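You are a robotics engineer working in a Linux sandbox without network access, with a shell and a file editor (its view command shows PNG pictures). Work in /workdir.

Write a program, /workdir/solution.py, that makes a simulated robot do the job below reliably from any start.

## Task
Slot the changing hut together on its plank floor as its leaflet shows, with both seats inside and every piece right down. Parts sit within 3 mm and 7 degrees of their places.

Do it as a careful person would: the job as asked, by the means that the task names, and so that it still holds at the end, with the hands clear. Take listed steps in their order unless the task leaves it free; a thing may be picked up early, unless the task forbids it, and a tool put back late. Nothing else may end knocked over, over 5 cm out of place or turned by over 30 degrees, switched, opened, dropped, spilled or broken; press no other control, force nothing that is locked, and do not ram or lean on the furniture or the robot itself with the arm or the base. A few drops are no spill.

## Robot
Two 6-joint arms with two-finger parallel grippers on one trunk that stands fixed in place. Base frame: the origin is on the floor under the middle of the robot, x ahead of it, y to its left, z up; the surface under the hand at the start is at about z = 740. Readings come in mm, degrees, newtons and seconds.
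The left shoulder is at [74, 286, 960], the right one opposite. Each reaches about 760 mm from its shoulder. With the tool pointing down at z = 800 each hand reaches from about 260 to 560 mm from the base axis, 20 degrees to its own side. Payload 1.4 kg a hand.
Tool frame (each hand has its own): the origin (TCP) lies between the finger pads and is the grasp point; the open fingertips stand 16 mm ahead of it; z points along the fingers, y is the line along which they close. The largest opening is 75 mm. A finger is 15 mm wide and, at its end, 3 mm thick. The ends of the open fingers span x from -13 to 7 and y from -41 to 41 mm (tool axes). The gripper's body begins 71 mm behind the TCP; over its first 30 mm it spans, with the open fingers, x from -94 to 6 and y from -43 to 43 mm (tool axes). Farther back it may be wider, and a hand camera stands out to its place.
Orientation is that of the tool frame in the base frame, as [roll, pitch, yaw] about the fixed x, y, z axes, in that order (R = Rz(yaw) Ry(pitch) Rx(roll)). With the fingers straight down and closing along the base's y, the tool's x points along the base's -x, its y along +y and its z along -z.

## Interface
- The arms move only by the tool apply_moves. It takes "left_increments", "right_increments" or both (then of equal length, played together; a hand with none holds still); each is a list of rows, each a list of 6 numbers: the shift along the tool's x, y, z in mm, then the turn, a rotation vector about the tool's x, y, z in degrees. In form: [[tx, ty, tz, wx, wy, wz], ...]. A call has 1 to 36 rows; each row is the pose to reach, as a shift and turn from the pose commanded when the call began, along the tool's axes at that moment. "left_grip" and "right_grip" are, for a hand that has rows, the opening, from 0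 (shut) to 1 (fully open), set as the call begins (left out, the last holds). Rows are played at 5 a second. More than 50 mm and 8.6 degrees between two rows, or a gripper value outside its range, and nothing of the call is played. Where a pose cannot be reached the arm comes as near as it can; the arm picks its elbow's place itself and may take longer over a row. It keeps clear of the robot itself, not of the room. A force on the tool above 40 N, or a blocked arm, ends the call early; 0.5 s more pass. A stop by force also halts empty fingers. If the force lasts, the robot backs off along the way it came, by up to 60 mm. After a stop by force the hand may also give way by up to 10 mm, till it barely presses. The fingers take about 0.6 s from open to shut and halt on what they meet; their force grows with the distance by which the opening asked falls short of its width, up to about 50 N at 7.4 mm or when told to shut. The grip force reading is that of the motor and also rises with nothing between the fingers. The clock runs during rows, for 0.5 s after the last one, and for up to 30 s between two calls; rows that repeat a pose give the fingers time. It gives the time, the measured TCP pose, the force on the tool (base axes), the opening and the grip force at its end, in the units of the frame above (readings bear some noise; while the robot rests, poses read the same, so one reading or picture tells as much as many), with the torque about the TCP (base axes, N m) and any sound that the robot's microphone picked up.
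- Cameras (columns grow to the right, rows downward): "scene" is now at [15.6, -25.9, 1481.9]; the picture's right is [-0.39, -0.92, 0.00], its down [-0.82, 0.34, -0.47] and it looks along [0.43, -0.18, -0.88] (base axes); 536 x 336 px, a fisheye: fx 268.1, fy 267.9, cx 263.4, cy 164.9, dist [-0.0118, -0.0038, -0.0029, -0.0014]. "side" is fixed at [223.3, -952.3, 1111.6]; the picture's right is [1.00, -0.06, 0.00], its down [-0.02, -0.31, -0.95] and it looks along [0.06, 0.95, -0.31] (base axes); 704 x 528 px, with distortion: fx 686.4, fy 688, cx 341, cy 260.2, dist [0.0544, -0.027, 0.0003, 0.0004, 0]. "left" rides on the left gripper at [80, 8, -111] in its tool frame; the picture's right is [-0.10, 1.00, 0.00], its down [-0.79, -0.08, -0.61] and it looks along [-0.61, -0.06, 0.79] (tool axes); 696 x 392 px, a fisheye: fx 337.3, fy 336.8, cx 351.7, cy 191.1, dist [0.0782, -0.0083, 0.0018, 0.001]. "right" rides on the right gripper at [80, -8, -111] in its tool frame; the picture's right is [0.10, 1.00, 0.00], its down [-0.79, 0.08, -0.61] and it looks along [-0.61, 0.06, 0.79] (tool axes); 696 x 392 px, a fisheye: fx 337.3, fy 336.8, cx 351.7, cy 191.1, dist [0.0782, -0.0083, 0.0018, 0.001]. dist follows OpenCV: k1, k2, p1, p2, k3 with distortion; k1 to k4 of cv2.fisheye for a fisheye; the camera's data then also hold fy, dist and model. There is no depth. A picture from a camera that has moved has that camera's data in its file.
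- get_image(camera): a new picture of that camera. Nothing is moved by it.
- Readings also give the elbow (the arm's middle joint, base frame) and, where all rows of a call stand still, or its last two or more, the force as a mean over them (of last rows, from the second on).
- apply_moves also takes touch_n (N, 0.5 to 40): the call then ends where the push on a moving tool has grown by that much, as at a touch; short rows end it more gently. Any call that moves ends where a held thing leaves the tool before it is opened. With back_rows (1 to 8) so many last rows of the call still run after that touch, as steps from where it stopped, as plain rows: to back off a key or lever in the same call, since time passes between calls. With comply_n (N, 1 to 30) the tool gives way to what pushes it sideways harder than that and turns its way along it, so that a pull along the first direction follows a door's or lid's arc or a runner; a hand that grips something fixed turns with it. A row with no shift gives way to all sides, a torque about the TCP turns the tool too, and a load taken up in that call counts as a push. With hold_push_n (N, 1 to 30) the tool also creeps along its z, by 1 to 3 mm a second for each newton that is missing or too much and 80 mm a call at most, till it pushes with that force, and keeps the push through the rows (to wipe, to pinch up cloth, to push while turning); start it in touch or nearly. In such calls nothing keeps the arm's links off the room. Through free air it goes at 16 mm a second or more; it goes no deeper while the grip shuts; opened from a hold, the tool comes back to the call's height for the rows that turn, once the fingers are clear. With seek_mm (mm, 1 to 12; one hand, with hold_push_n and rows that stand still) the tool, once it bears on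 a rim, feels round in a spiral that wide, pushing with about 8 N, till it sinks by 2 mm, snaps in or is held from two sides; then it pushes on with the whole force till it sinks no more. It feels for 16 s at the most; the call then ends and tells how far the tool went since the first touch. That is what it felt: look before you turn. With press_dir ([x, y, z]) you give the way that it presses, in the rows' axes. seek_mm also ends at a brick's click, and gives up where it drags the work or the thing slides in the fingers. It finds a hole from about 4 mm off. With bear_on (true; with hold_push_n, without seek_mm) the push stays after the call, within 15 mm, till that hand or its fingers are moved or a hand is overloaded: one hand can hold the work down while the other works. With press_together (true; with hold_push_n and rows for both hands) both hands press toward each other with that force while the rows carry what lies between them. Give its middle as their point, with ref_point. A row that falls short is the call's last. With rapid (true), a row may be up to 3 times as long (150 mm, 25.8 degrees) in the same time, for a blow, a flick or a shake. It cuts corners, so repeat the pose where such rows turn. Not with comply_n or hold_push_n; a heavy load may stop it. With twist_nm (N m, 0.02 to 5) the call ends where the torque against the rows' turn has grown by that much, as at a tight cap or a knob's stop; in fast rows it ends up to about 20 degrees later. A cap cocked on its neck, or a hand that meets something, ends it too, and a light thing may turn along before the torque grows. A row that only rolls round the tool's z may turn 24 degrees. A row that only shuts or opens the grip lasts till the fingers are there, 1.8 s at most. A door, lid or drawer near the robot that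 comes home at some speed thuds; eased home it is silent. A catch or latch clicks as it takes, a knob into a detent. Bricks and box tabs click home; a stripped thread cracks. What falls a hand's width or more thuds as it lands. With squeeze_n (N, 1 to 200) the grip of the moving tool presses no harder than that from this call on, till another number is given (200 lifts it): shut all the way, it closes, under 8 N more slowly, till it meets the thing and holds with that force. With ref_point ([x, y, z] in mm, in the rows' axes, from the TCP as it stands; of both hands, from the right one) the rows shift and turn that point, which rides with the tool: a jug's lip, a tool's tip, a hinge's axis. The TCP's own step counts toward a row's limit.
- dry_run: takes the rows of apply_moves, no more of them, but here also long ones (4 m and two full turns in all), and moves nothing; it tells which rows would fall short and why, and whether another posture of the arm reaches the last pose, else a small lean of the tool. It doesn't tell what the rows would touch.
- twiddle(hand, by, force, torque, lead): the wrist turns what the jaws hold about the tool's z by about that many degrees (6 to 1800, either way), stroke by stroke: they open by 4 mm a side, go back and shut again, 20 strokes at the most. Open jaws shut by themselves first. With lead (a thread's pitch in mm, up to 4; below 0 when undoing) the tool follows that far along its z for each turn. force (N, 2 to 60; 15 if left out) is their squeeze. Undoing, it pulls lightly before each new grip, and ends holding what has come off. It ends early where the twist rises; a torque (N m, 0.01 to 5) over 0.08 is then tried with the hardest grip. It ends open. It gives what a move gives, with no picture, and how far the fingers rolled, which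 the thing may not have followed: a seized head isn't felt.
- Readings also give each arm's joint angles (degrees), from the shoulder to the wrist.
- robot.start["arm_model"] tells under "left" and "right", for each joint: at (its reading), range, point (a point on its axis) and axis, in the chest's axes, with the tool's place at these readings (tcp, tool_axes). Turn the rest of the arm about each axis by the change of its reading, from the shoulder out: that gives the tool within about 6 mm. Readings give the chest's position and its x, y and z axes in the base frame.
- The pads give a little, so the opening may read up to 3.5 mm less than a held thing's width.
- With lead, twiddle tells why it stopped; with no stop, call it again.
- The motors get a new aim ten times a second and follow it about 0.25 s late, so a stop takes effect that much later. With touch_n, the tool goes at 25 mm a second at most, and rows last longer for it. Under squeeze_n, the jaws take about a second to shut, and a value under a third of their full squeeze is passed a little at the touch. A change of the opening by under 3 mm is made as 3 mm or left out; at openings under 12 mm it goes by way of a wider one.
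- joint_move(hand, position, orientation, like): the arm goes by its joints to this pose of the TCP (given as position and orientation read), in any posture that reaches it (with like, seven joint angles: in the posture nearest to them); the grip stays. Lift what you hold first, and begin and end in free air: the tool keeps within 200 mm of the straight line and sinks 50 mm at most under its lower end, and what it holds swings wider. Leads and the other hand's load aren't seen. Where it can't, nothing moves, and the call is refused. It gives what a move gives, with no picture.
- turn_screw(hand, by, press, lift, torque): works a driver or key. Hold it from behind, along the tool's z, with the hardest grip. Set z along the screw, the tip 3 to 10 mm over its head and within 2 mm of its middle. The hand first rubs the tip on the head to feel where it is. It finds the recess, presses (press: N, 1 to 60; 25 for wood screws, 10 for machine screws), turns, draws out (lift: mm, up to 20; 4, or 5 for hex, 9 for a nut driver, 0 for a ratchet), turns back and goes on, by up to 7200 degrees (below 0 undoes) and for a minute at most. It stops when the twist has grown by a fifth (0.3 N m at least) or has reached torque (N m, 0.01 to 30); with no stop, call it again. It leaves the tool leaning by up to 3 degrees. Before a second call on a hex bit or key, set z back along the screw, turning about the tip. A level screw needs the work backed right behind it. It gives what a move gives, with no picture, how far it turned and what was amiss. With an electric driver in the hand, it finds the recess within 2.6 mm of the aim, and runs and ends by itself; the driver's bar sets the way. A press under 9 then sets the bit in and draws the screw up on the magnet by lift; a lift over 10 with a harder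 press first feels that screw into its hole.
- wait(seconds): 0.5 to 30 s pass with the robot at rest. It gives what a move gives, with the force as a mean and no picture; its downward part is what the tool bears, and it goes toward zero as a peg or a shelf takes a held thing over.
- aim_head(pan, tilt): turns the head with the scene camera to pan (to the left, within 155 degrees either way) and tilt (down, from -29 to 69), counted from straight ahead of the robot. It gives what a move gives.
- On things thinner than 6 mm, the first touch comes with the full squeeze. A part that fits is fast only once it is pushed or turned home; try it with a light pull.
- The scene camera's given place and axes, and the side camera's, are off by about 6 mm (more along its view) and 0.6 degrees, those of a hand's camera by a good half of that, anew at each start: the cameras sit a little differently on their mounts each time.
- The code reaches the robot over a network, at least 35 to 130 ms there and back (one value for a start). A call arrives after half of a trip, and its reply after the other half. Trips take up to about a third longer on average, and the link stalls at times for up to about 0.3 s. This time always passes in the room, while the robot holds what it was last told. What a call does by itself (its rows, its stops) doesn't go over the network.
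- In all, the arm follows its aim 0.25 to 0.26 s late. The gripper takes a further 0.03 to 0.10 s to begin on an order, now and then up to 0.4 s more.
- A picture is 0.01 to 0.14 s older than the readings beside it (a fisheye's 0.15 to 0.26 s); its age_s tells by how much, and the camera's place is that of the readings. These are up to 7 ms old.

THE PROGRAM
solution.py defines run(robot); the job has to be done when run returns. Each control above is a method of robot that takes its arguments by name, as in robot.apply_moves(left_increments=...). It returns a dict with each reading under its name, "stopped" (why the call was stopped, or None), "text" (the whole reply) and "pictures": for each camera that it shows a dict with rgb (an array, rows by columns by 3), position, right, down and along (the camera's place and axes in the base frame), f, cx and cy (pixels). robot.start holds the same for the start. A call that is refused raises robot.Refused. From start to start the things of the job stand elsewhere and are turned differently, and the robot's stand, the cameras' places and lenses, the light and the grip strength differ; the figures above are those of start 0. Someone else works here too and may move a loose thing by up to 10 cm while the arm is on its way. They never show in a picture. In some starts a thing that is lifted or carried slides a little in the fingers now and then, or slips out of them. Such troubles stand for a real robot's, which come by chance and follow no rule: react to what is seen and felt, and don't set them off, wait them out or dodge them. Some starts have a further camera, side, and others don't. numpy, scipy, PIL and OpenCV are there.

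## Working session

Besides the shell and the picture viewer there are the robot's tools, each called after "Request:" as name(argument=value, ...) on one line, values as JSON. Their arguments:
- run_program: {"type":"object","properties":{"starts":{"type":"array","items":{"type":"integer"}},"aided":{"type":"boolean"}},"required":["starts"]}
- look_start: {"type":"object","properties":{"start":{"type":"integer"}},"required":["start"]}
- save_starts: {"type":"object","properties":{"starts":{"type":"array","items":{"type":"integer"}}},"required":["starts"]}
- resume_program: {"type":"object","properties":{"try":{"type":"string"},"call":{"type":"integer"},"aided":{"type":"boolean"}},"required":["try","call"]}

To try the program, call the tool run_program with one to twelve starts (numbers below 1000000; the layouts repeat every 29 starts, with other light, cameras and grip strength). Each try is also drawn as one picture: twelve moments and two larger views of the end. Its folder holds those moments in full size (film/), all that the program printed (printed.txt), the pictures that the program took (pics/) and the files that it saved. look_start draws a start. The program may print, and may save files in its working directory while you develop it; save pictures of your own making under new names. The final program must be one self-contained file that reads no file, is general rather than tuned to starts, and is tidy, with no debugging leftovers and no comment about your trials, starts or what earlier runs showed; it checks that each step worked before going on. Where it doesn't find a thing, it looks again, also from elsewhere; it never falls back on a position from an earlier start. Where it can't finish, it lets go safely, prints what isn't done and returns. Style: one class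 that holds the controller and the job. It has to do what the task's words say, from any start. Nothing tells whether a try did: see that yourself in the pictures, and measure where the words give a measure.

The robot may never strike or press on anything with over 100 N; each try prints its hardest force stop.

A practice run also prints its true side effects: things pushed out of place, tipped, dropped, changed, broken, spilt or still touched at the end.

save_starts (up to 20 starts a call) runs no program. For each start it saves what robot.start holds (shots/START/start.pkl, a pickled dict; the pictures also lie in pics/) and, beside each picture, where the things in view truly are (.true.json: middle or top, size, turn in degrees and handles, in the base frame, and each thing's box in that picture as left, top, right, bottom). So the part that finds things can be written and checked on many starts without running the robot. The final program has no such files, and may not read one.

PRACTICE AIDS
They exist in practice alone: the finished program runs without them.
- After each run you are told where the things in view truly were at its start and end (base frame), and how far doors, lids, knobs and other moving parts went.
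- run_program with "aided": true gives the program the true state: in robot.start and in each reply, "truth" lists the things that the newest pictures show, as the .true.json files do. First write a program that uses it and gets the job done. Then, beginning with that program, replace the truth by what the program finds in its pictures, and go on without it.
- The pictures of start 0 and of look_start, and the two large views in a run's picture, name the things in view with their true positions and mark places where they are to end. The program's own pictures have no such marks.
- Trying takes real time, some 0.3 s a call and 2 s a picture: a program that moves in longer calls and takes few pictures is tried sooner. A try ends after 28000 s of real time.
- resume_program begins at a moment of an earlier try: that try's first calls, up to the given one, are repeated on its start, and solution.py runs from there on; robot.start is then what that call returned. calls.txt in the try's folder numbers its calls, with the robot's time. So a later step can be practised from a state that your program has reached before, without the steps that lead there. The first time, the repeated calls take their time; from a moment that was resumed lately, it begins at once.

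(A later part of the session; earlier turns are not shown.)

```bash
cd /workdir; grep -n "" runs/016_start30/trace.txt | sed -n '125,215p' | cut -c1-230
```

```text
125:[  412| 691] FIND plain wall
126:[  414| 693]   route right -> [  24.6 -238.0  164.1] y0 p20 r-0 top 164 (0.1s)
127:[  419| 698]   look#133 c154 r 1.00/245,0.96/248 [ 0.3 -0.6  0.1 -0.1  0.1  0.1] | 1.00/240 moved [ 0.0 -1.0  0.7 -5.6 -0.2  0.2] togoal [-245.6  -45.7  -12.4   -5.5   -0.1    0.0]
128:[  419| 716] PLAN c154 plain wall right final=True cost 4.8 w3 from [ 108.9 -205.1   60.3] y95 p40 r-7 to [70.4 40.6 73.0] y90 p40 r-0 (18.5s)
129:[  419| 716]     opening 29.0
130:[  439| 728]   route right -> [ 104.3 -243.6  106.0] y96 p38 r-17 top 164 (0.1s)
131:[  444| 733]   look#136 c157 r 0.96/227,0.99/178 [-0.3 -0.3  1.2 -0.1  0.0  0.0] | 0.64/170 moved [ 0.0  0.4  0.0  0.6  0.0 -0.1] togoal [-245.3  -45.4  -12.4   -5.0   -0.0   -0.0]
132:[  448| 735]     glide c158 e29 off [ 1.2 -0.6  2.3] F [ 0.6 -1.0 -0.3]
133:[  452| 741]     shake c159 e26 off [ 3.0 -0.0  3.3] F [-1.4  0.4  0.3]
134:[  456| 747]     shake c160 e25 off [ -3.8   0.6 -11.0] F [-4.0  1.4 -1.3]
135:[  460| 750]     shake c161 e29 off [-3.4  0.3 -9.6] F [ 0.6 -0.6 -2.1]
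136:[  464| 753]     shake c162 e27 off [ 1.5 -1.0 -0.9] F [-2.1  0.1 -0.8]
137:[  468| 755]     shake c163 e29 off [-2.6 -0.4 -4.9] F [ 1.1 -0.1 -0.9]
138:[  471| 761]   shut c164 gap 4.5
139:[  474| 770]     glide c166 e29 off [ -4.6  -1.5 -26.7] F [ 2.4  0.5 -4.7] togoal [-248.5  -44.0   -9.6   -9.7    1.1   -3.4]
140:[  478| 781]     shake c167 e29 off [ -5.5  -5.4 -13.2] F [ 8.3 -1.6 -0.7] togoal [-252.8  -43.3    4.1  -10.1    1.3   -3.8]
141:[  482| 794]     shake c168 e30 off [ -6.1  -6.8 -15.8] F [ 3.4 -1.2 -3.1] togoal [-254.2  -42.4    7.5  -10.1    1.3   -4.3]
142:[  483| 798]   shut c169 gap 3.5
143:[  483| 798]   route right -> [ 62.4  36.4 171.8] y94 p42 r-10 top 172 (0.1s)
144:[  487| 812]   vantage [-93.7 162.8 184.5] y-5 p40 r0 (1.5s)
145:[  494| 831]   look#152 c174 l? 0.40/177,0.39/237 [-1.1  0.8 -0.6  0.1 -0.1 -0.5] r? 0.46/178,0.33/130 [-1.1 -1.8  0.6  0.1 -0.5 -0.3] | 0.85/542 inhand [  2.6   0.1   1.1   0.1 -10.0   0.3] togoal [ 15.5  -2.4  91.5  -8.0 -13
146:[  500| 839]     glide c175 e26 off [-1.1 -0.1 -2.2] F [-5.9 -2.2 -2.3] togoal [-0.3  1.8 85.8 -9.8 -4.1 -1.7]
147:[  506| 857]     shake c176 e26 off [2.0 0.3 0.2] F [-2.2 -0.9 -1.9] togoal [ 0.2 -2.3 58.2 -8.9 -3.5 -1.5]
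148:[  506| 862]   look#155 c178 l? 0.36/178,0.37/234 [-7.6 -2.8  4.0 -0.9 -0.1 -0.3] r 0.50/215,0.60/257 [  8.7 -12.5  -2.9  -0.3   0.5  -0.5] | 0.83/512 inhand [-5.5  0.1  2.0  0.2 -0.8  0.5] togoal [ -2.9 -14.5  58.9  -8.8  -3.
149:[  511| 879]     glide c180 e29 off [-1.9 -1.4 -2.3] F [ 1.8  0.8 -0.5] togoal [ -3.6 -13.8  79.7 -10.1  -4.4  -2.1]
150:[  513| 881]     glide c181 e22 off [1.4 0.5 2.3] F [-1.6 -0.7 -1.0] togoal [ 0.6 -1.2 90.2 -8.6 -3.7 -1.4]
151:[  513| 887]   look#159 c183 l? 0.30/187,0.37/235 [-1.1 -1.1  1.9  0.0  0.1  0.1] r 0.49/225,0.70/235 [-0.5 -0.9 -0.1 -0.1  0.1 -0.1] | 0.82/589 inhand [ 1.9 -0.0  0.3  0.0 -0.0 -0.1] togoal [-0.6 -2.3 89.5 -8.7 -3.6 -1.2]
152:[  529| 929]     shake c185 e29 off [-0.4 -0.5 -2.4] F [ 2.3  1.4 -0.3] togoal [-0.8  0.6 71.7 -7.9 -3.1 -1.2]
153:[  533| 946]     shake c186 e26 off [-0.9 -0.2  2.2] F [-7.5 -2.5 -2.0] togoal [-0.6  1.5 60.3 -6.9 -2.6 -1.4]
154:[  533| 953]   look#163 c188 l? 0.32/171,0.39/216 [-0.5  2.3  1.1  0.1  0.0  0.1] r 0.53/220,0.74/238 [-8.9 -2.9  2.2  0.5 -0.3 -0.1] | 0.84/523 inhand [ 3.4 -0.1 -3.6 -0.3  2.0 -0.3] togoal [ 1.4 -1.4 65.7 -7.2 -1.0 -1.2]
155:[  538| 972]     glide c189 e27 off [ 2.0  1.1 25.5] F [-5.2 -1.0  5.0] togoal [ 1.6 -4.3 68.4 -7.2 -2.5 -1.3]
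156:[  544| 997]     shake c190 e26 off [ 2.0  8.0 41.7] F [-1.0  1.2  9.2] togoal [10.9 -5.0 60.4 -6.8 -3.9 -1.2]
157:[  544|1006]   look#166 c192 l? 0.32/192,0.35/230 [ 0.3 -3.6  1.0  0.0 -0.1  0.1] r 0.50/210,0.72/165 [ 5.3  1.3 -1.6 -0.6  0.1  0.1] | 0.87/602 inhand [-2.5  0.0  1.6 -0.0  5.9  0.3] togoal [ 1.2 -1.9 62.8 -6.0  2.0 -1.5]
158:[  549|1027]     glide c193 e25 off [ 2.0  0.6 21.2] F [-9.5 -4.0  3.2] togoal [ 1.1 -3.2 64.0 -4.6 -1.6 -1.6]
159:[  549|1033]   look#168 c195 l? 0.31/181,0.38/216 [-0.6  2.8 -0.5  0.1  0.2 -0.0] r 0.51/206,0.79/97 [-0.7  0.1  2.6 -0.1 -0.0  0.3] | 0.89/608 inhand [ 1.2 -0.0 -1.6  0.0  0.3 -0.2] togoal [ 0.8 -2.8 63.1 -4.5 -1.3 -1.7]
160:[  564|1095]     shake c197 e26 off [ 0.8  8.6 17.6] F [-3.7 -0.5  2.3] togoal [12.0 -1.1 44.8 -3.0 -3.7 -1.1]
161:[  569|1110]     shake c198 e24 off [ 1.9  9.2 27.3] F [0.8 0.6 5.1] togoal [12.9 -2.6 45.3 -3.1 -3.8 -1.2]
162:[  569|1116]   look#172 c200 l? 0.32/180,0.37/206 [ 0.5 -3.0 -0.1 -0.2 -0.2  0.0] r 0.56/178,0.94/68 [ 2.7  2.1 -2.8 -0.2 -0.1 -0.2] | 0.82/565 inhand [-2.2 -0.0  2.5 -0.5  0.0  0.5] togoal [12.5 -0.0 45.0 -2.4 -3.9 -1.0]
163:[  574|1134]     glide c201 e26 off [-1.2  7.5  4.4] F [-3.6 -0.8  0.1] togoal [10.2  2.2 46.1 -2.4 -3.3 -0.9]
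164:[  574|1140]   look#174 c203 l? 0.31/186,0.36/226 [-0.7 -0.5 -0.3 -0.1  0.1 -0.1] r 0.53/189,0.96/73 [-1.0 -1.5  1.2 -0.0  0.0  0.0] | 0.85/574 inhand [ 0.9  0.0 -1.6  0.4  0.0 -0.4] togoal [ 9.9  0.4 46.5 -2.8 -3.3 -0.9]
165:[  590|1192]     shake c205 e26 off [-0.7  5.3 17.5] F [3.2 0.8 4.9] togoal [ 8.1  0.7 45.1 -2.6 -3.3 -0.9]
166:[  594|1208]     shake c206 e28 off [-1.5  5.5 26.1] F [3.5 0.6 7.8] togoal [ 9.0  1.3 44.3 -2.5 -3.6 -1.0]
167:[  594|1215]   look#178 c208 l? 0.31/187,0.40/209 [ 0.1  3.2 -0.8  0.1  0.0  0.0] r 0.54/186,0.92/65 [-2.8 -1.2  0.7  0.3 -0.2  0.1] | 0.85/545 inhand [ 0.6 -0.1 -0.4 -0.5  0.4 -0.0] togoal [10.5  0.1 45.7 -2.3 -3.3 -1.0]
168:[  599|1232]     glide c209 e28 off [-0.7  3.3  6.8] F [-4.5 -0.8 -1.6] togoal [ 5.2  0.7 48.7 -2.5 -2.5 -0.7]
169:[  599|1238]   look#180 c211 l? 0.37/189,0.41/200 [-0.4 -3.5  0.8 -0.1  0.0 -0.0] r 0.56/190,0.91/96 [ 4.0  0.3 -1.0 -0.3  0.3 -0.0] | 0.85/570 inhand [-0.8  0.1  0.7  0.6 -0.2 -0.0] togoal [ 2.4  1.0 47.0 -2.8 -2.4 -0.8]
170:[  614|1297]     shake c213 e26 off [-0.2  4.4 17.0] F [-1.3 -0.3  4.2] togoal [ 6.6 -0.2 44.8 -2.8 -2.7 -0.7]
171:[  618|1313]     shake c214 e24 off [ 0.6  6.4 25.1] F [-5.1 -1.4  4.7] togoal [ 9.3 -1.0 43.6 -2.6 -3.1 -1.0]
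172:[  618|1321]   look#184 c216 l? 0.30/184,0.39/211 [ 0.2  0.4 -0.5 -0.1 -0.0  0.0] r 0.57/180,0.93/71 [-1.8  1.0 -0.3  0.2 -0.3 -0.2] | 0.84/561 inhand [ 0.0 -0.1 -0.0 -0.5  0.2  0.2] togoal [10.6  0.1 44.9 -2.4 -3.2 -0.9]
173:[  624|1342]     glide c217 e27 off [-0.9  7.4  4.6] F [5.3 2.6 2.6] togoal [10.0  1.5 46.2 -2.5 -3.2 -0.9]
174:[  624|1349]   look#186 c219 l? 0.29/182,0.41/222 [-0.3  0.4 -0.3 -0.0  0.1  0.0] r 0.55/176,0.94/68 [ 0.2 -1.1  1.1 -0.2  0.1  0.1] | 0.84/569 inhand [ 0.1  0.0 -0.5  0.3 -0.1 -0.2] togoal [10.1  0.3 45.6 -2.6 -3.2 -1.0]
175:[  639|1411]     shake c221 e28 off [-1.7  0.5 17.0] F [-3.8 -1.4  3.6] togoal [ 2.3  1.9 45.1 -2.3 -2.3 -1.0]
176:[  643|1428]     shake c222 e28 off [-1.2  2.5 24.2] F [7.6 0.7 7.3] togoal [ 5.4  1.2 42.6 -2.1 -3.0 -1.0]
177:[  643|1433]   look#190 c224 l? 0.37/182,0.41/243 [-0.2  4.7 -0.8  0.3  0.2  0.0] r 0.57/181,0.88/74 [-4.1 -0.9  1.4  0.3 -0.1  0.0] | 0.85/544 inhand [ 1.2 -0.1 -1.1 -0.3  0.5 -0.0] togoal [ 7.3  0.3 44.6 -2.1 -2.7 -1.0]
178:[  648|1452]     glide c225 e29 off [-0.3  4.3  4.6] F [2.4 1.0 1.0] togoal [ 6.7  0.5 46.2 -2.3 -2.9 -0.7]
179:[  648|1457]   look#192 c227 l? 0.37/185,0.40/222 [-0.8  0.9  0.2  0.2  0.2  0.0] r 0.54/175,0.84/73 [ 0.7 -0.3  1.6 -0.1  0.2  0.0] | 0.87/560 inhand [-0.2  0.0 -0.1  0.2 -0.1  0.0] togoal [ 7.2  0.3 44.9 -2.3 -2.7 -0.9]
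180:[  664|1515]     shake c229 e26 off [ 0.8 -0.1 15.1] F [6.7 2.9 5.7] togoal [ 0.8 -0.7 43.6 -2.2 -1.4 -1.3]
181:[  668|1528]     shake c230 e27 off [ 0.7  0.5 23.2] F [3.3 0.7 6.6] togoal [ 2.0 -1.2 42.3 -2.3 -1.8 -1.2]
182:[  668|1534]   look#196 c232 l? 0.35/179,0.40/193 [ 0.5 -0.7  0.2  0.0  0.0  0.0] r 0.57/176,0.82/106 [ 0.4 -0.1 -2.0  0.2  0.0 -0.1] | 0.84/539 inhand [-0.0 -0.0  0.4 -0.2  0.5  0.2] togoal [ 0.1 -1.0 43.6 -2.2 -1.3 -1.4]
183:[  675|1553]     glide c233 e29 off [ -3.7  -2.4 -11.6] F [-2.8 -0.8 -2.3] togoal [-2.6  6.2 88.3 -3.5 -2.0 -1.7]
184:[  679|1560] TROUBLE The plain wall: it does not slip in.
185:[  681|1562]   shut c235 gap 1.9
186:[  681|1562]   route right -> [ 102.1 -203.0  155.8] y98 p36 r-17 top 172 (0.0s)
187:[  684|1568]   vantage None (1.6s)
188:[  684|1573]   look#201 c237 r? 0.49/149,0.15/243 [ 2.5 -0.1  1.5  0.5 -0.1 -0.3] | 0.78/332 inhand [-0.9  0.1  0.6  0.6 -0.4 -0.2] togoal [-3.6 -3.5 89.1 -6.3  1.1 -2.5]
189:[  689|1579]     glide c238 e26 off [-0.4 -1.5 -6.7] F [ 0.4  0.2 -1.1] togoal [-1.3 -6.4 80.8 -6.5  1.0 -2.3]
190:[  695|1587]     shake c239 e25 off [-1.6  1.0 -4.0] F [-10.5   1.5  -2.0] togoal [ 1.1 -2.4 53.8 -4.7  0.9 -1.6]
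191:[  695|1590]   look#204 c240 r? 0.32/198,0.17/209 [ 1.3  0.5  0.5  0.1 -0.2 -0.2] | 0.77/338 inhand [ 0.3  0.0  0.2  0.0  0.3 -0.0] togoal [-0.0 -2.4 52.4 -5.0  1.1 -1.5]
192:[  698|1595]     glide c241 e28 off [ 0.9 -0.1  2.0] F [0.2 0.0 0.1] togoal [-0.4 -5.8 44.9 -5.6  1.1 -1.5]
193:[  704|1603]     shake c242 e25 off [0.4 0.2 1.1] F [-7.6  1.6 -1.8] togoal [-0.0 -2.2 21.1 -4.1  0.9 -1.3]
194:[  704|1606]   look#207 c243 r? 0.27/220,0.16/153 [ 0.8  1.2  0.5 -0.5  0.1  0.1] | 0.74/345 inhand [-0.1 -0.0  0.1  0.0 -0.0  0.0] togoal [-0.3 -0.7 20.2 -3.7  1.0 -1.1]
195:[  711|1621]     shake c244 e28 off [2.4 0.6 3.6] F [ 2.4 -0.4  1.0] togoal [ 0.5 -3.4 -2.5 -4.2  0.6 -0.9]
196:[  711|1625]   look#209 c245 r 0.22/256,0.22/98 [ -1.4 -12.6  -1.9  -0.1  -0.1   0.1] | 0.81/351 inhand [ 0.3 -0.0 -0.2 -0.0  0.2 -0.1] togoal [ -0.1 -15.7   0.9  -4.1   0.8  -0.7]
197:[  719|1649]     shake c246 e27 off [10.7 -1.0  5.9] F [2.0 1.2 1.1] togoal [ -1.1 -14.5  -0.9  -4.0   0.3  -0.0]
198:[  719|1651]   look#211 c247 r 0.81/223,0.00/0 [-1.2 -0.7  0.9  0.1  0.0 -0.2] | 0.81/349 inhand [ 0.3  0.0 -0.0  0.1 -0.2  0.0] togoal [  0.4 -15.6  -1.0  -4.3   0.1  -0.0]
199:[  724|1666]     shake c248 e27 off [11.1 -0.1 -2.2] F [10.7  0.1 -1.6] togoal [ -0.1 -15.0  -2.6  -4.3   0.2   0.2]
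200:[  724|1668]   look#213 c249 r 0.74/234,0.00/0 [-0.6 -0.9  1.4 -0.0  0.1  0.0] | 0.83/347 inhand [-0.2  0.0 -0.3  0.1 -0.1  0.0] togoal [  1.3 -15.9  -2.9  -4.3   0.2   0.1]
201:[  729|1685]     shake c250 e27 off [11.7  0.1  2.0] F [ 1.1  1.1 -1.2] togoal [  0.1 -15.9   1.5  -4.4   0.2  -0.1]
202:[  729|1687]   look#215 c251 r 0.80/207,0.00/0 [-1.1  0.6  0.2  0.0 -0.1 -0.0] | 0.82/353 inhand [ 0.1 -0.0 -0.0 -0.0  0.1 -0.0] togoal [  1.0 -15.4   1.9  -4.4   0.2  -0.0]
203:[  734|1703]     shake c252 e26 off [11.9  0.4 -1.9] F [ 0.6  0.2 -0.6] togoal [  0.4 -15.6  -2.3  -4.3   0.3  -0.0]
204:[  734|1708]   look#217 c253 r 0.70/229,0.00/0 [ 0.4 -0.1 -0.2  0.0  0.1 -0.0] | 0.84/354 inhand [ 0.0 -0.0 -0.0 -0.0 -0.0  0.0] togoal [ -0.1 -15.7  -2.3  -4.3   0.4  -0.0]
205:[  739|1726]     shake c254 e29 off [11.2 -0.0 -3.6] F [12.8 -2.1 -1.0] togoal [ -0.2 -14.9  -3.9  -4.4   0.4  -0.0]
206:[  739|1730]   look#219 c255 r 0.71/232,0.00/0 [ 0.2 -1.1 -0.5 -0.1  0.0  0.1] | 0.83/359 inhand [-0.1  0.0  0.1 -0.0 -0.0 -0.0] togoal [ -0.5 -15.8  -3.6  -4.3   0.4  -0.0]
207:[  741|1735]     opening 37.0
208:[  746|1746]     glide c258 e28 off [-3.4  0.0 -7.3] F [-3.0  1.3 -2.0]
209:[  746|1748]   look#223 c259 r? 0.51/220,0.00/0 [-0.0  0.0  0.0  0.0  0.0  0.0] | 0.03/39 moved [-0.0 -0.0  0.0  0.0  0.0  0.0] togoal [ -1.5 -17.9  -3.7  -4.7   0.4  -0.0]
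210:[  746|1748] FIND plank floor
211:[  748|1750]   route right -> [-241.9 -365.8  275.8] y-39 p27 r-0 top 279 (0.1s)
212:[  754|1754]   route left -> [-85.7  -7.9 122.4] y0 p20 r-0 top 279 (0.1s)
213:[  761|1760]   look#227 c263 l? 0.26/419,0.00/0 [-0.9 -1.8  0.8  0.4 -0.6  0.6] | 0.92/1042 moved [-10.9  66.7   0.0  -0.0   0.0  -1.4] togoal [312.3 123.9  24.2   4.3   4.5 -91.4]
214:[  761|1760] FIND plain wall
215:[  764|1762]   route left -> [-240.1  522.8  273.9] y36 p23 r0 top 279 (0.1s)
```

```bash
cd /workdir; grep -n "" runs/016_start54/trace.txt | sed -n '1,75p' | cut -c1-250
```

```text
1:[   10|  14] floor [408.8 -28.7 767.9  -0.0  -0.0   0.2]
2:[   10|  15]   route left -> [-123.3  145.5  142.9] y-20 p10 r-0 top 271 (0.1s)
3:[   17|  20] mount left True [  78.5    6.9 -109.7]
4:[   17|  23]   look#4 c7 l 0.84/387,0.99/604 [ 0.3  2.0 -7.6 -2.7 -1.3 -1.0]
5:[   17|  24]   route left -> [-146.6  476.6  278.0] y36 p26 r2 top 278 (0.2s)
6:[   22|  27]   route right -> [-122.4 -144.9  143.7] y20 p10 r0 top 271 (0.3s)
7:[   26|  31] mount right True [  79.0   -4.6 -104.8]
8:[   26|  35]   look#7 c11 r 0.90/461,0.98/600 [ 0.8  0.2 -8.4 -0.3  0.2 -2.1]
9:[   26|  35] FIND seat
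10:[   28|  36]   route right -> [-121.7 -195.4  147.6] y-0 p-10 r-0 top 152 (0.1s)
11:[   31|  41]   look#10 c14 r 0.98/453,0.97/547 [-1.8  1.7  0.2 -0.6 -0.3 -0.3]
12:[   31|  63]   spot seat [-123.1 -114.7  -16.1   -0.1   -0.2   92.4]
13:[   31|  70]   spot seat [-144.0 -306.5  -16.8    0.0   -0.1   89.6]
14:[   31|  74]   spot roof [ -38.2 -245.0  -16.5    0.2    0.1   90.1]
15:[   31|  77] PLAN c14 seat right final=True cost 0.7 w20 from [-123.2 -114.7   14.9] y92 p20 r-0 to [50.2 35.2 20.0] y90 p20 r0 (3.0s)
16:[   31|  77]     opening 54.0
17:[   44|  85]   route right -> [-122.5 -135.2   71.3] y92 p20 r-0 top 147 (0.1s)
18:[   50|  92]   look#13 c17 r 0.95/288,1.00/751 [ 2.7  0.1 -1.4  0.1  0.5 -0.0] | 0.90/73 moved [ 1.5  0.3 -1.3  0.2  0.7  0.9] togoal [-148.3  173.6   -6.4    0.0    0.6    3.2]
19:[   54|  95]     glide c18 e138 off [-2.3 -2.4 -0.8] F [-0.4 -0.4  1.2]
20:[   58| 101]     shake c19 e138 off [-1.6 -2.2 -1.5] F [ 0.4  0.5 -0.2]
21:[   62| 107]     shake c20 e138 off [-1.6 -1.3 -2.3] F [ 0.9  0.5 -1.9]
22:[   63| 108]   shut c21 gap 18.9
23:[   66| 112]     glide c23 e136 off [-1.5 -0.4 -0.8] F [ 1.3  0.7 -1.3] togoal [-158.1  176.3   19.3    0.8    0.9    3.5]
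24:[   66| 113]   route right -> [50.1 35.1 46.1] y90 p20 r-0 top 102 (0.2s)
25:[   70| 120]   vantage [-170.8  113.3  134.0] y20 p40 r-0 (2.5s)
26:[   78| 135]   look#23 c28 l 0.87/441,0.98/449 [ 0.9  0.9 -0.0 -0.0 -0.6  0.2] r 0.93/290,0.95/1679 [ 4.3 -0.3  2.9 -0.1  0.4  0.0] | 0.77/102 inhand [-0.6  0.1 -2.6  0.6 -1.1 -0.5] togoal [-6.0  1.6 25.3 -0.4 -0.3  0.3]
27:[   82| 140]     glide c29 e62 off [-0.3 -2.1  1.3] F [-7.7 -5.4 -0.7] togoal [-2.3  0.4 17.3  0.1  0.3 -0.4]
28:[   88| 152]     shake c30 e63 off [ 0.2 -0.2  8.9] F [-6.9 -3.2  3.1] togoal [-0.1 -0.3  3.9 -0.2 -0.1 -0.2]
29:[   88| 157]   look#26 c32 l 0.87/437,0.96/429 [-0.0 -0.0  0.1  0.0 -0.0  0.0] r 0.98/263,0.98/1858 [-1.4  0.5  0.1 -0.0 -0.1 -0.2] | 0.77/81 inhand [ 2.2  0.2 -0.9 -0.1 -3.3 -0.2] togoal [-0.0  0.4  4.4 -0.2 -3.5  0.1]
30:[   92| 167]     glide c34 e63 off [-0.1 -0.5 -4.8] F [-3.3 -2.2 -2.0] togoal [-0.6  0.6 10.1 -0.0 -3.3  0.2]
31:[   94| 170]     glide c35 e56 off [ 0.8 -1.1  0.8] F [1.6 1.9 0.1] togoal [-1.1 -0.7 16.8  0.1  0.0 -0.3]
32:[   94| 175]   look#30 c37 l 0.87/442,0.97/457 [ 0.1 -0.0 -0.1 -0.0  0.0 -0.0] r 0.93/285,0.96/1742 [ 0.8 -0.4  0.3 -0.0  0.1  0.1] | 0.74/108 inhand [-0.3  0.0  0.4  0.1  0.1 -0.3] togoal [-1.4 -1.0 16.0 -0.0  0.2 -0.1]
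33:[  108| 208]     shake c39 e57 off [0.7 0.6 2.2] F [0.9 0.6 1.1] togoal [ 0.6 -0.8  4.2 -0.1 -0.1 -0.1]
34:[  112| 219]     shake c40 e58 off [0.9 0.1 8.8] F [-3.2 -1.8  2.1] togoal [ 0.2 -1.0  3.8 -0.3 -0.2 -0.1]
35:[  112| 224]   look#34 c42 l 0.88/443,0.98/418 [ 0.2 -0.1 -0.2  0.0 -0.0  0.0] r 0.91/275,0.96/1842 [-1.3  1.1 -0.1 -0.0 -0.1 -0.1] | 0.71/83 inhand [-0.3  0.1 -1.0 -0.2  3.9  0.1] togoal [-0.4  0.4  5.4 -0.0  3.7  0.1]
36:[  117| 233]     glide c44 e57 off [-0.7  0.2 -4.1] F [ 3.3  3.2 -1.1] togoal [-0.2  1.2 10.7  0.3  3.9  0.2]
37:[  119| 237]     glide c45 e62 off [-0.7 -0.9 -5.3] F [ 4.0  3.9 -0.3] togoal [-1.1  0.9 10.7  0.5  0.3  0.1]
38:[  119| 241]   look#38 c47 l 0.87/448,0.98/419 [0.1 0.0 0.2 0.0 0.0 0.0] r 0.96/281,0.97/1790 [ 0.3 -0.1  0.8 -0.0  0.0 -0.0] | 0.68/88 inhand [-1.9 -0.1  0.4 -0.2  3.8  0.1] togoal [-1.1  0.8 10.3  0.7  4.2  0.2]
39:[  133| 274]     shake c49 e70 off [-1.2  1.1  3.0] F [4.0 1.9 2.4] togoal [ 1.3  1.3  5.0  0.2 -0.4 -0.1]
40:[  137| 285]     shake c50 e69 off [-0.6  0.6  9.5] F [-1.0 -0.1  3.7] togoal [ 0.8  0.7  4.5  0.2 -0.3 -0.1]
41:[  137| 289]   look#42 c52 l 0.88/449,0.98/465 [ 0.0 -0.0 -0.0  0.0  0.0  0.0] r 0.97/237,0.97/1885 [-0.1 -0.4 -0.9  0.0 -0.1 -0.0] | 0.72/85 inhand [ 0.2  0.1 -0.4 -0.2  0.3  0.1] togoal [ 0.1  0.6  5.7  0.4 -0.1 -0.1]
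42:[  142| 299]     glide c54 e68 off [ 0.6  0.7 -2.4] F [ 4.2  2.5 -1.3] togoal [ 0.8  0.1 13.5  0.5 -0.0 -0.1]
43:[  143| 303]     glide c55 e69 off [-0.8 -0.9 -4.2] F [-4.7 -2.4 -1.0] togoal [-0.9  0.9 11.8  0.2  0.1 -0.1]
44:[  143| 307]   look#46 c57 l 0.87/446,0.97/442 [-0.1 -0.0  0.1  0.0 -0.0 -0.0] r 0.97/233,0.97/1816 [ 0.5  0.0  0.5 -0.0  0.1  0.0] | 0.68/92 inhand [-0.3 -0.1 -0.0  0.3  0.1 -0.2] togoal [-0.9  0.7 11.4 -0.1  0.2 -0.1]
45:[  158| 341]     shake c59 e70 off [-0.2 -0.4  3.4] F [-4.9 -2.6  0.8] togoal [-0.3  0.1  5.4 -0.2 -0.1 -0.1]
46:[  162| 351]     shake c60 e69 off [-0.1  0.2 10.1] F [-0.6  0.3  3.8] togoal [ 0.2  0.2  5.1  0.1 -0.2 -0.1]
47:[  162| 356]   look#50 c62 l 0.87/441,0.97/460 [ 0.0  0.0 -0.1 -0.0 -0.0 -0.0] r 0.98/243,0.97/1887 [-0.6 -0.0 -0.5  0.0 -0.1 -0.1] | 0.75/92 inhand [ 1.6  0.1  0.1 -0.2 -3.7  0.1] togoal [ 0.8  0.6  5.2  0.2 -4.0 -0.1]
48:[  167| 365]     glide c64 e69 off [-0.5 -1.2 -1.6] F [ 2.5  2.3 -0.8] togoal [-0.5  1.1 13.1  0.5 -3.8 -0.2]
49:[  169| 368]     glide c65 e64 off [-0.2 -2.6  0.9] F [-5.0 -3.7 -1.1] togoal [-2.7  0.3 16.9  0.3  0.1 -0.1]
50:[  169| 372]   look#54 c67 l 0.88/447,0.98/456 [ 0.1 -0.0  0.1  0.0 -0.0 -0.0] r 0.92/275,0.96/1742 [ 1.3 -0.8  0.1  0.1  0.0  0.2] | 0.75/106 inhand [-1.2 -0.1 -0.4  0.4  4.1 -0.4] togoal [-4.8 -0.8 17.3 -0.1  4.2 -0.1]
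51:[  183| 404]     shake c69 e69 off [ 0.1 -0.3  3.8] F [ 0.4 -0.6  1.9] togoal [-0.1 -0.1  5.8  0.1 -0.3 -0.1]
52:[  187| 416]     shake c70 e70 off [ 0.1 -0.4 10.4] F [-5.5 -3.6  3.0] togoal [-0.3 -0.2  5.4 -0.4 -0.1 -0.0]
53:[  187| 420]   look#58 c72 l 0.88/441,0.96/445 [ 0.0 -0.0 -0.0 -0.0  0.0  0.0] r 0.98/239,0.97/1869 [-0.6  0.1 -0.3 -0.0 -0.1 -0.1] | 0.73/89 inhand [-0.3  0.2 -0.0 -0.2 -0.0  0.2] togoal [ 0.3  0.4  6.1 -0.1 -0.2  0.0]
54:[  192| 433]     glide c74 e69 off [ 1.3  0.0 -1.0] F [4.4 2.5 1.4] togoal [ 0.3 -0.8 14.9 -0.1 -0.2 -0.1]
55:[  193| 436]     glide c75 e69 off [-0.2 -1.1 -1.8] F [0.0 1.7 0.0] togoal [-1.3  0.2 14.2  0.1  0.3 -0.1]
56:[  193| 441]   look#62 c77 l 0.88/441,0.97/437 [-0.0 -0.1  0.0 -0.0  0.0  0.0] r 0.97/238,0.98/1791 [-0.0  0.1  0.5 -0.0  0.0 -0.1] | 0.69/106 inhand [-0.1 -0.2 -0.0  0.1  0.3  0.1] togoal [-1.1  0.1 13.8 -0.1  0.6 -0.1]
57:[  208| 480]     shake c79 e70 off [ 0.2 -0.2  4.5] F [-8.2 -5.3  0.1] togoal [-0.1 -0.3  6.5 -0.2 -0.3  0.0]
58:[  212| 491]     shake c80 e70 off [-0.3  0.6 10.8] F [-5.6 -2.9  4.3] togoal [ 0.7  0.4  5.8  0.2 -0.2 -0.1]
59:[  212| 496]   look#66 c82 l 0.88/441,0.98/459 [ 0.0  0.1 -0.0  0.0  0.0  0.0] r 0.97/239,0.97/1867 [ 0.1 -0.4 -0.5  0.0 -0.1  0.1] | 0.71/87 inhand [ 0.1  0.1 -0.1 -0.2 -0.1  0.1] togoal [ 0.2  0.4  6.3  0.4 -0.3 -0.2]
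60:[  216| 507]     glide c84 e68 off [ 0.9 -0.2 -2.1] F [ 4.0  2.6 -0.9] togoal [-0.1 -0.4 13.7  0.6 -0.2 -0.2]
61:[  218| 509]     glide c85 e68 off [-0.5 -1.5 -1.4] F [ 0.6 -0.1 -0.1] togoal [-1.6  0.6 26.6  0.2  0.3  0.1]
62:[  223| 514] TROUBLE The seat: it does not slip in.
63:[  224| 515]   shut c87 gap 18.9
64:[  224| 518]   vantage [-186.0   91.4  134.0] y-55 p40 r-0 (2.6s)
65:[  232| 532]   look#74 c91 l 1.00/222,0.99/484 [ 1.8  0.5 -0.8 -0.2 -0.3  0.1] r 0.94/285,0.97/1662 [ 0.6  0.1  0.2 -0.0  0.1  0.1] | 0.78/107 inhand [-0.5 -0.1  0.5  0.8 -0.1 -0.6] togoal [-1.2  0.2 26.0 -0.8  0.3  0.3]
66:[  236| 537]     glide c92 e68 off [2.1 1.6 2.7] F [ 1.9  1.9 -0.4] togoal [ 1.8 -2.5 18.7 -0.7 -0.5 -0.2]
67:[  242| 552]     shake c93 e69 off [ 0.3  0.8 10.7] F [5.9 2.2 5.7] togoal [ 0.9 -0.4  5.7 -0.2 -0.2 -0.1]
68:[  242| 556]   look#77 c95 l 1.00/224,0.99/468 [-0.1 -0.2 -0.1  0.0  0.0 -0.0] r 0.98/242,0.97/1859 [-0.3  0.3 -0.3 -0.0 -0.0 -0.1] | 0.76/87 inhand [ 1.5  0.1  0.0 -0.3 -3.0  0.3] togoal [ 1.1  0.2  5.5  0.1 -3.2 -0.2]
69:[  246| 568]     glide c97 e68 off [ 0.1 -1.6 -2.8] F [-3.8 -1.8 -0.6] togoal [-0.6  0.2 12.2  0.3 -3.0 -0.3]
70:[  248| 572]     glide c98 e64 off [-0.7 -1.8 -0.8] F [-3.7 -2.9 -0.8] togoal [-2.0  0.7 15.2 -0.0  0.3 -0.0]
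71:[  248| 576]   look#81 c100 l 1.00/230,1.00/464 [ 0.1  0.1  0.1 -0.0 -0.0  0.0] r 0.95/278,0.97/1767 [ 0.4 -0.4  0.3  0.0 -0.0  0.1] | 0.71/101 inhand [ 0.1 -0.1 -0.1  0.1  0.2 -0.3] togoal [-2.5  0.1 14.9 -0.2  0.4  0.1]
72:[  263| 612]     shake c102 e65 off [0.3 1.0 3.5] F [-4.8 -2.2  0.2] togoal [ 1.0 -0.5  5.5 -0.5 -0.2  0.1]
73:[  267| 622]     shake c103 e65 off [ 0.7  0.7 10.3] F [0.9 0.6 3.0] togoal [ 0.8 -0.8  5.3 -0.2 -0.4 -0.0]
74:[  267| 626]   look#85 c105 l 1.00/225,1.00/467 [-0.1 -0.1 -0.2  0.0  0.0 -0.0] r 0.98/237,0.97/1858 [-0.5  0.5 -0.2  0.0  0.0 -0.1] | 0.71/93 inhand [-0.2  0.3 -0.1 -0.5  1.3  0.4] togoal [ 0.9  0.3  5.9  0.3  0.9 -0.1]
75:[  271| 638]     glide c107 e65 off [-0.6 -0.3 -5.1] F [ 0.4 -0.6 -1.1] togoal [ 0.6  1.0 10.6  0.5  1.1  0.0]
```

```bash
cd /workdir; for s in 58 39 37 33; do echo == $s; awk '/PLAN.*flag/{p=1} p' runs/016_start$s/trace.txt | grep -v "route\|opening" | cut -c14-260 | sed -E 's/\[[^]]*\] ([lr]\??) /\1 /; s/F \[[^]]*\]//' | head -30; done
```

```text
== 58
PLAN c354 flag right final=True cost 0.7 w6 from [-55.0 292.7  23.4] y90 p6 r0 to [ 30.4   0.2 151.2] y-90 p10 r0 (0.6s)
  look#305 c357 r 0.86/439,0.00/0,R0.00/0 [ 0.3 -1.4 -1.8  0.1 -0.6  0.1] | 0.49/43 moved [ 0.0  0.0 -0.0  0.0  0.0  0.0] togoal [-289.7  -85.7 -127.7    6.3    0.0 -179.8]
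    glide c358 e29 off [-0.1 -0.9 -2.0] 
    shake c359 e26 off [ 0.1 -0.4  0.5] 
  shut c360 gap 5.3
    glide c362 e28 off [-1.6 -3.7 -5.8]  togoal [-286.0  -86.1 -105.5   -6.2   -3.9  179.6]
  shut c363 gap 4.6
  vantage [-162.9  150.6  276.3] y-80 p40 r-0 (2.9s)
  look#316 c369 l 1.00/84,1.00/37,R0.85/182 r 1.00/205,1.00/118,R1.00/219 [ 0.2  0.5 -0.4  0.0  0.3  0.1] | 0.32/50 inhand [0.0 0.0 0.0 0.0 0.0 0.0] togoal [-0.2 -1.8 28.3 -1.1  1.0  1.6]
  look#317 c371 l 1.00/86,1.00/37,R0.85/181 r 1.00/203,1.00/114,R1.00/218 [-0.2 -0.0 -0.0 -0.0  0.0 -0.0] | 0.24/54 inhand [0.0 0.0 0.0 0.0 0.0 0.0] togoal [-0.1 -1.8 28.4 -1.1  1.0  1.6]
    glide c372 e81 off [-0.6 -0.1 -1.3]  togoal [ 0.2 -0.9 16.7 -0.9  0.8  1.6]
    shake c373 e85 off [ 0.4  0.5 11.0]  togoal [-0.8  1.1  7.0  0.5  1.3  1.4]
  look#320 c375 l 1.00/83,1.00/45,R0.84/170 r 1.00/197,1.00/137,R1.00/205 [-1.6 -0.4  0.1  0.1 -0.0  0.1] | 0.65/40 inhand [ 0.0 -0.8  0.6  1.2  0.8  0.8] togoal [ 0.3 -0.8  6.6 -0.5  2.0  0.1]
    glide c377 e83 off [-0.2 -0.5 -1.8]  togoal [ 0.8 -1.3 16.1 -0.8  1.9  0.0]
    glide c378 e82 off [-0.8  0.2 -1.7]  togoal [-0.3 -1.0 16.3 -0.6  0.7  0.9]
  look#324 c380 l 1.00/82,0.95/44,R0.83/172 r 1.00/195,1.00/122,R1.00/214 [ 0.1  0.4  0.2  0.0 -0.0  0.0] | 0.54/46 inhand [-2.9  0.3 -2.5 -0.1  1.5  0.4] togoal [ 0.6 -0.0 19.2 -0.4  2.2  0.5]
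    shake c382 e84 off [-1.1 -0.4 -1.9]  togoal [ 0.4 -1.4  2.1 -0.8  0.8  1.2]
    shake c383 e85 off [ 0.0 -0.7  1.8]  togoal [ 0.7 -0.0 -2.2 -0.5  1.0  1.2]
  look#328 c385 l 1.00/85,1.00/41,R0.83/167 r 1.00/172,1.00/134,R0.99/223 [ 1.3 -0.7 -0.1  0.0 -0.1 -0.2] | 0.68/25 inhand [-0.6 -0.1  1.0  0.3 -0.0 -0.6] togoal [ 0.3 -1.2 -3.2 -1.0  0.9  1.8]
    glide c388 e75 off [ 2.1  0.4 -1.7] 
  look#332 c390 l 1.00/79,0.97/40 r 1.00/229,0.99/119 [-0.7  0.7 -0.5 -0.0  0.1  0.0] | 0.93/394 moved [-0.0  0.6  1.0  0.1 -0.6  0.0] togoal [  -0.4   -0.1  -48.5   -0.7   -0.1 -180.0]
  look#333 c392 l 1.00/81,0.97/37,R0.86/175 r 1.00/231,1.00/117,R0.98/194 [ 0.2 -0.0  0.0  0.0 -0.0 -0.0] | 0.98/64 moved [ 0.4 -0.2  3.3  3.1  2.6  2.4] togoal [ 0.1  0.3 -0.7  2.3  3.6  4.1]
DONE flag 89 floor [ 0.3 -0.9  0.0  0.0  0.0 -0.0]
END rss 285
== 39
PLAN c422 flag left final=True cost 2.0 w6 from [-55.0 292.7  23.4] y90 p46 r0 to [ 29.1   1.6 151.8] y-90 p50 r0 (0.7s)
  look#364 c426 l 0.87/272,0.00/0,R0.00/0 [ 2.2 -0.1 -1.1 -0.1  0.2 -0.1] | 0.98/50 moved [-0.0 -0.3 -0.0 -0.2  0.4 -0.5] togoal [-288.4  -83.7 -128.3   -6.9   -0.4  179.4]
    glide c427 e93 off [-3.8  0.5 -4.6] 
    shake c428 e93 off [-0.5 -0.3 -0.9] 
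  shut c429 gap 5.5
    glide c431 e91 off [-0.8  1.1 -2.9]  togoal [-289.9  -86.0 -103.1   -6.2    5.0  170.8]
  shut c432 gap 4.7
  vantage [-127.8   -4.9  265.8] y5 p40 r0 (2.4s)
  look#375 c438 r 0.99/277,1.00/3,R0.77/185 l 1.00/136,1.00/8,R0.98/147 [ 4.3 -5.1 -2.7 -0.2 -0.0 -0.2] | 0.83/63 inhand [-0.9  0.2 -1.8  1.5 -1.0  0.7] togoal [-4.5 -3.0 37.1  1.3 -2.5 -0.6]
    glide c439 e25 off [ 1.5 -0.9 -7.0]  togoal [ 0.7  1.3 11.0  0.9 -1.1  0.7]
    shake c440 e25 off [ 0.8 -2.1  3.2]  togoal [ 2.4  0.9 -0.8  0.5 -0.9  0.0]
  look#378 c442 r 0.98/274,1.00/2,R0.64/180 l 1.00/104,1.00/20,R0.88/214 [ 1.4 -1.1 -3.0 -0.1 -0.3  0.2] | 0.68/40 inhand [-0.8  0.1  0.8  1.1  0.2  0.0] togoal [ 0.6 -0.0  0.3 -0.1 -1.0 -0.7]
    glide c445 e38 off [-1.0  0.4 -6.8] 
  look#382 c447 r 0.98/269,0.00/0 l 1.00/127,1.00/34 [-0.8  0.2  2.3 -0.1 -0.0 -0.0] | 0.91/364 moved [ 2.8 -0.1 -0.2  0.2  0.4  0.2] togoal [ -0.4   0.4 -48.5   0.5   0.5   0.3]
  look#383 c449 r 0.99/271,1.00/3,R0.82/182 l 0.99/133,1.00/28,R1.00/167 [ 0.0  0.0  0.1  0.0  0.0 -0.0] | 1.00/87 moved [ 1.9 -0.6 -1.3 -2.0  4.7  1.4] togoal [-0.6 -0.2 -0.5 -2.1  3.7  0.7]
DONE flag 67 floor [-0.2  0.4  0.0  0.0  0.0 -0.0]
PLAN c450 roof right final=True cost 0.0 w14 from [ 28.3  -1.5 126.6] y-90 p9 r0 to [ 29.8   1.1 127.0] y-90 p10 r-0 (0.6s)
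  look#388 c454 r 0.99/193,1.00/161 [ 1.5 -1.7 -1.3 -0.4 -0.0 -0.2] | 0.98/235 moved [-0.1  1.0  0.6 -0.2 -0.2 -0.2] togoal [ 1.8 -0.5  0.2  0.3  0.4  0.1]
    glide c455 e67 off [-1.0  0.1 -2.6] 
    shake c456 e67 off [ 0.8  0.1 -1.2] 
  shut c457 gap 13.3
  vantage [-131.0  164.8  223.1] y-5 p40 r-0 (1.6s)
  look#394 c461 l 1.00/195,0.94/99 r 1.00/169,1.00/140 [-0.3  0.3  0.4 -0.1 -0.2  0.1] | 0.92/429 inhand [ 1.3 -0.0 -0.7  0.0 -0.1 -0.2] togoal [ 1.2 -0.6  0.2  0.1  0.1  0.1]
    shake c462 e66 off [-0.3  0.6 -0.6]  togoal [-0.7 -0.2 -0.1  0.1  0.1  0.0]
  look#396 c464 l 1.00/202,0.98/91 r 1.00/172,1.00/146 [ 0.2 -0.3 -0.2  0.1 -0.0 -0.1] | 0.92/427 inhand [ 0.1  0.0 -0.1 -0.0  0.0 -0.0] togoal [-1.1 -0.7  0.2 -0.0  0.1  0.1]
    shake c465 e67 off [-0.7 -0.1 -0.5]  togoal [-0.0 -0.7 -0.0  0.0  0.1 -0.0]
  look#398 c467 l 1.00/194,0.97/96 r 1.00/168,1.00/148 [ 0.3  0.3 -0.1  0.0  0.0 -0.0] | 0.92/429 inhand [-0.1 -0.0  0.1 -0.1  0.0  0.0] togoal [-0.3 -0.5 -0.0  0.1  0.1 -0.0]
    glide c470 e50 off [ 8.1  2.5 -0.4] 
  look#402 c472 l 1.00/202,0.96/83 r 1.00/232,0.99/157 [-0.9  1.2 -0.1 -0.4  0.1  0.1] | 0.90/445 moved [ 0.3  0.0 -0.2  0.2 -0.1  0.0] togoal [-0.1 -0.5 -0.2  0.3  0.0 -0.0]
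DONE roof 54 floor [0.5 0.3 0.0 0.0 0.0 0.0]
== 37
PLAN c568 flag left final=True cost 0.0 w6 from [-55.0 292.7  23.4] y90 p16 r0 to [ 30.3   4.8 150.5] y-94 p20 r-0 (0.1s)
  look#465 c572 l 0.93/489,0.00/0,R0.00/0 [ 0.2  1.6 -0.8 -0.4  0.3 -0.5] | 0.88/41 moved [-0.0 -0.1  0.0  0.1 -0.4  0.2] togoal [-278.6 -104.9 -127.0    5.5    0.1 -175.7]
    glide c573 e137 off [-1.1 -1.7 -1.5] 
    shake c574 e137 off [1.6 1.1 0.2] 
  shut c575 gap 4.6
    glide c577 e134 off [-0.5 -0.3 -2.4]  togoal [-278.1 -105.0 -101.4    5.8   -0.1 -175.8]
  vantage [-134.3 -157.8  270.0] y5 p40 r-0 (2.0s)
  look#475 c583 r 0.87/263,0.81/36,R0.72/204 l 1.00/261,1.00/104,R0.96/206 [ 1.4  1.4 -0.3 -0.1 -0.2  0.2] | 0.63/49 inhand [-1.9  0.5 -4.7  0.8 -0.3  0.3] togoal [-3.1  1.3 32.1 -1.1 -0.0 -0.1]
    glide c584 e83 off [-1.0 -0.3 -1.9]  togoal [ 0.4 -1.2 16.1 -0.5 -0.1 -0.0]
    shake c585 e86 off [1.2 0.7 5.8]  togoal [-0.7  1.3  1.8  0.3 -0.2  0.2]
  look#478 c587 r 0.88/272,0.71/34,R0.71/187 l 1.00/255,0.98/131,R1.00/203 [-1.8 -0.9  0.3 -0.1  0.0  0.3] | 0.49/35 inhand [0.0 0.0 0.0 0.0 0.0 0.0] togoal [ 0.8  0.6  2.1  0.5 -0.2 -0.0]
  look#479 c589 r 0.89/266,0.70/33,R0.71/185 l 1.00/255,0.99/134,R1.00/199 [-0.2 -0.1  0.0 -0.0 -0.0 -0.0] | 0.54/39 inhand [-1.0 -0.7 -1.4  2.8 -5.4 -1.3] togoal [ 4.3 -1.8  3.9 -2.5 -5.7  0.2]
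    shake c590 e87 off [-1.3 -2.7  9.5]  togoal [ 3.5 -0.9  3.5  0.4 -1.3  0.0]
  look#481 c592 r 0.87/261,0.72/32,R0.72/191 l 1.00/252,1.00/153,R1.00/209 [-0.3 -1.1 -0.3  0.1 -0.2 -0.0] | 0.45/33 inhand [0.0 0.0 0.0 0.0 0.0 0.0] togoal [ 3.5 -2.0  3.7  0.3 -1.5  0.0]
  look#482 c594 r 0.89/267,0.73/33,R0.73/186 l 1.00/252,0.99/151,R1.00/206 [-0.2 -0.1  0.0 -0.0  0.0 -0.0] | 0.50/34 inhand [0.0 0.0 0.0 0.0 0.0 0.0] togoal [ 3.5 -2.0  3.8  0.3 -1.5  0.0]
    shake c595 e86 off [-2.0 -2.1  9.8]  togoal [ 2.7 -1.9  3.8 -0.0 -0.8  0.1]
  look#484 c597 r 0.88/261,0.76/33,R0.72/186 l 1.00/251,0.99/149,R1.00/205 [-0.4 -0.2  0.0 -0.1  0.1 -0.0] | 0.42/33 inhand [0.0 0.0 0.0 0.0 0.0 0.0] togoal [ 2.7 -2.0  3.9  0.1 -0.7  0.2]
  look#485 c599 r 0.88/262,0.77/31,R0.73/184 l 1.00/249,1.00/147,R1.00/207 [-0.3 -0.0  0.1 -0.0  0.0  0.0] | 0.44/34 inhand [0.0 0.0 0.0 0.0 0.0 0.0] togoal [ 2.7 -2.1  3.9  0.1 -0.7  0.2]
    shake c600 e86 off [-2.4 -1.7 12.9]  togoal [ 2.5 -2.1  3.9  0.2 -1.1  0.2]
  look#487 c602 r 0.87/261,0.74/31,R0.75/190 l 1.00/248,1.00/151,R1.00/206 [-0.0  0.1 -0.1  0.0  0.0 -0.0] | 0.58/33 inhand [ 1.5  0.3 -0.2 -1.0  2.7  0.1] togoal [-0.9 -1.3  3.9  1.2  1.7  0.5]
    shake c603 e88 off [-2.0 -1.6 15.6]  togoal [ 2.2 -1.4  3.6  0.8 -0.8  0.0]
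  look#489 c605 r 0.89/264,0.74/34,R0.74/181 l 1.00/255,1.00/145,R1.00/209 [ 0.9  0.3 -0.0 -0.1 -0.1 -0.0] | 0.54/28 inhand [ 0.2  0.0  0.2  0.4  1.4 -0.4] togoal [ 0.7 -1.4  3.2  0.4  0.4  0.4]
    glide c608 e80 off [-0.6  1.5 -2.5] 
  look#493 c610 r 0.88/261,0.84/31 l 1.00/219,0.96/154 [-0.1  0.0  0.0 -0.0  0.3  0.1] | 0.87/404 moved [-0.9 -0.4  0.9 -0.2 -0.9  0.2] togoal [  -0.1    0.1  -48.5   -0.2    0.3 -180.0]
  look#494 c612 r 0.89/261,0.77/35,R0.74/186 l 1.00/221,0.96/151,R0.99/182 [ 0.0 -0.0  0.0 -0.0 -0.0 -0.0] | 0.97/73 moved [ 0.7  1.8 -3.3  2.3  4.1 -4.8] togoal [-0.5  0.4 -0.4  2.7  4.4 -4.4]
DONE flag 99 floor [ 0.5  3.3  0.0  0.0  0.0 -4.0]
END rss 254
== 33
PLAN c540 flag left final=True cost 0.7 w6 from [-55.0 292.7  23.4] y90 p26 r0 to [ 29.1   2.8 150.4] y-92 p30 r0 (0.6s)
  look#459 c544 l 0.91/482,0.00/0,R0.00/0 [ 1.7  0.9 -0.9 -0.1  0.1 -0.0] | 1.00/46 moved [ 0.1 -0.2  0.2  0.4  4.2  0.3] togoal [-284.8  -92.1 -126.7   12.7   -0.4 -177.6]
    glide c545 e129 off [-1.6  1.4 -0.3] 
    shake c546 e129 off [-0.7 -0.7 -0.3] 
  shut c547 gap 4.5
    glide c549 e126 off [ 0.6 -0.1  1.4]  togoal [-284.7  -91.6  -97.3   12.7   -0.2 -177.7]
  vantage [-139.4 -158.3  275.3] y5 p40 r0 (2.4s)
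  look#469 c555 r 0.78/239,0.88/26,R0.72/195 l 1.00/234,0.98/62,R0.97/187 [ 1.5  0.2 -0.2 -0.1 -0.3 -0.1] | 0.84/62 inhand [ 0.4  0.4 -3.0  0.6 -1.5 -0.3] togoal [-4.2 -0.6 30.6 -1.0 -1.3  0.8]
    glide c556 e56 off [-0.4  0.2 -1.2]  togoal [-0.2 -0.8 16.8 -0.5 -0.1  0.5]
    shake c557 e60 off [ 0.7 -0.7  4.7]  togoal [ 0.8  0.9  0.7  0.3 -0.2  0.2]
  look#472 c559 r 0.82/226,0.85/26,R0.67/175 l 1.00/225,0.95/87,R1.00/202 [-0.3 -0.4  0.0  0.1 -0.1  0.0] | 0.77/47 inhand [ 1.8 -0.0 -0.5  0.2 -1.4 -0.1] togoal [-0.2  0.2  0.4 -0.0 -1.7  0.1]
    glide c562 e57 off [-0.2  0.8 -3.9] 
  look#476 c564 r 0.82/225,0.82/22 l 1.00/224,1.00/75 [-1.0 -1.3  0.7 -0.1  0.2  0.2] | 0.85/381 moved [-1.0  0.5  0.8 -0.1 -0.4  0.1] togoal [  -0.0    0.1  -48.5   -0.1    0.3 -179.9]
  look#477 c566 r 0.79/227,0.75/24,R0.70/182 l 1.00/228,1.00/75,R1.00/180 [-0.2  0.1 -0.0 -0.0  0.0  0.0] | 0.96/72 moved [ 0.4 -0.5 -1.4  1.0  6.0 -0.6] togoal [-0.8  0.4 -1.5  1.0  4.3 -0.5]
DONE flag 63 floor [-0.9  1.6  0.0  0.0  0.0 -1.7]
END rss 291
```

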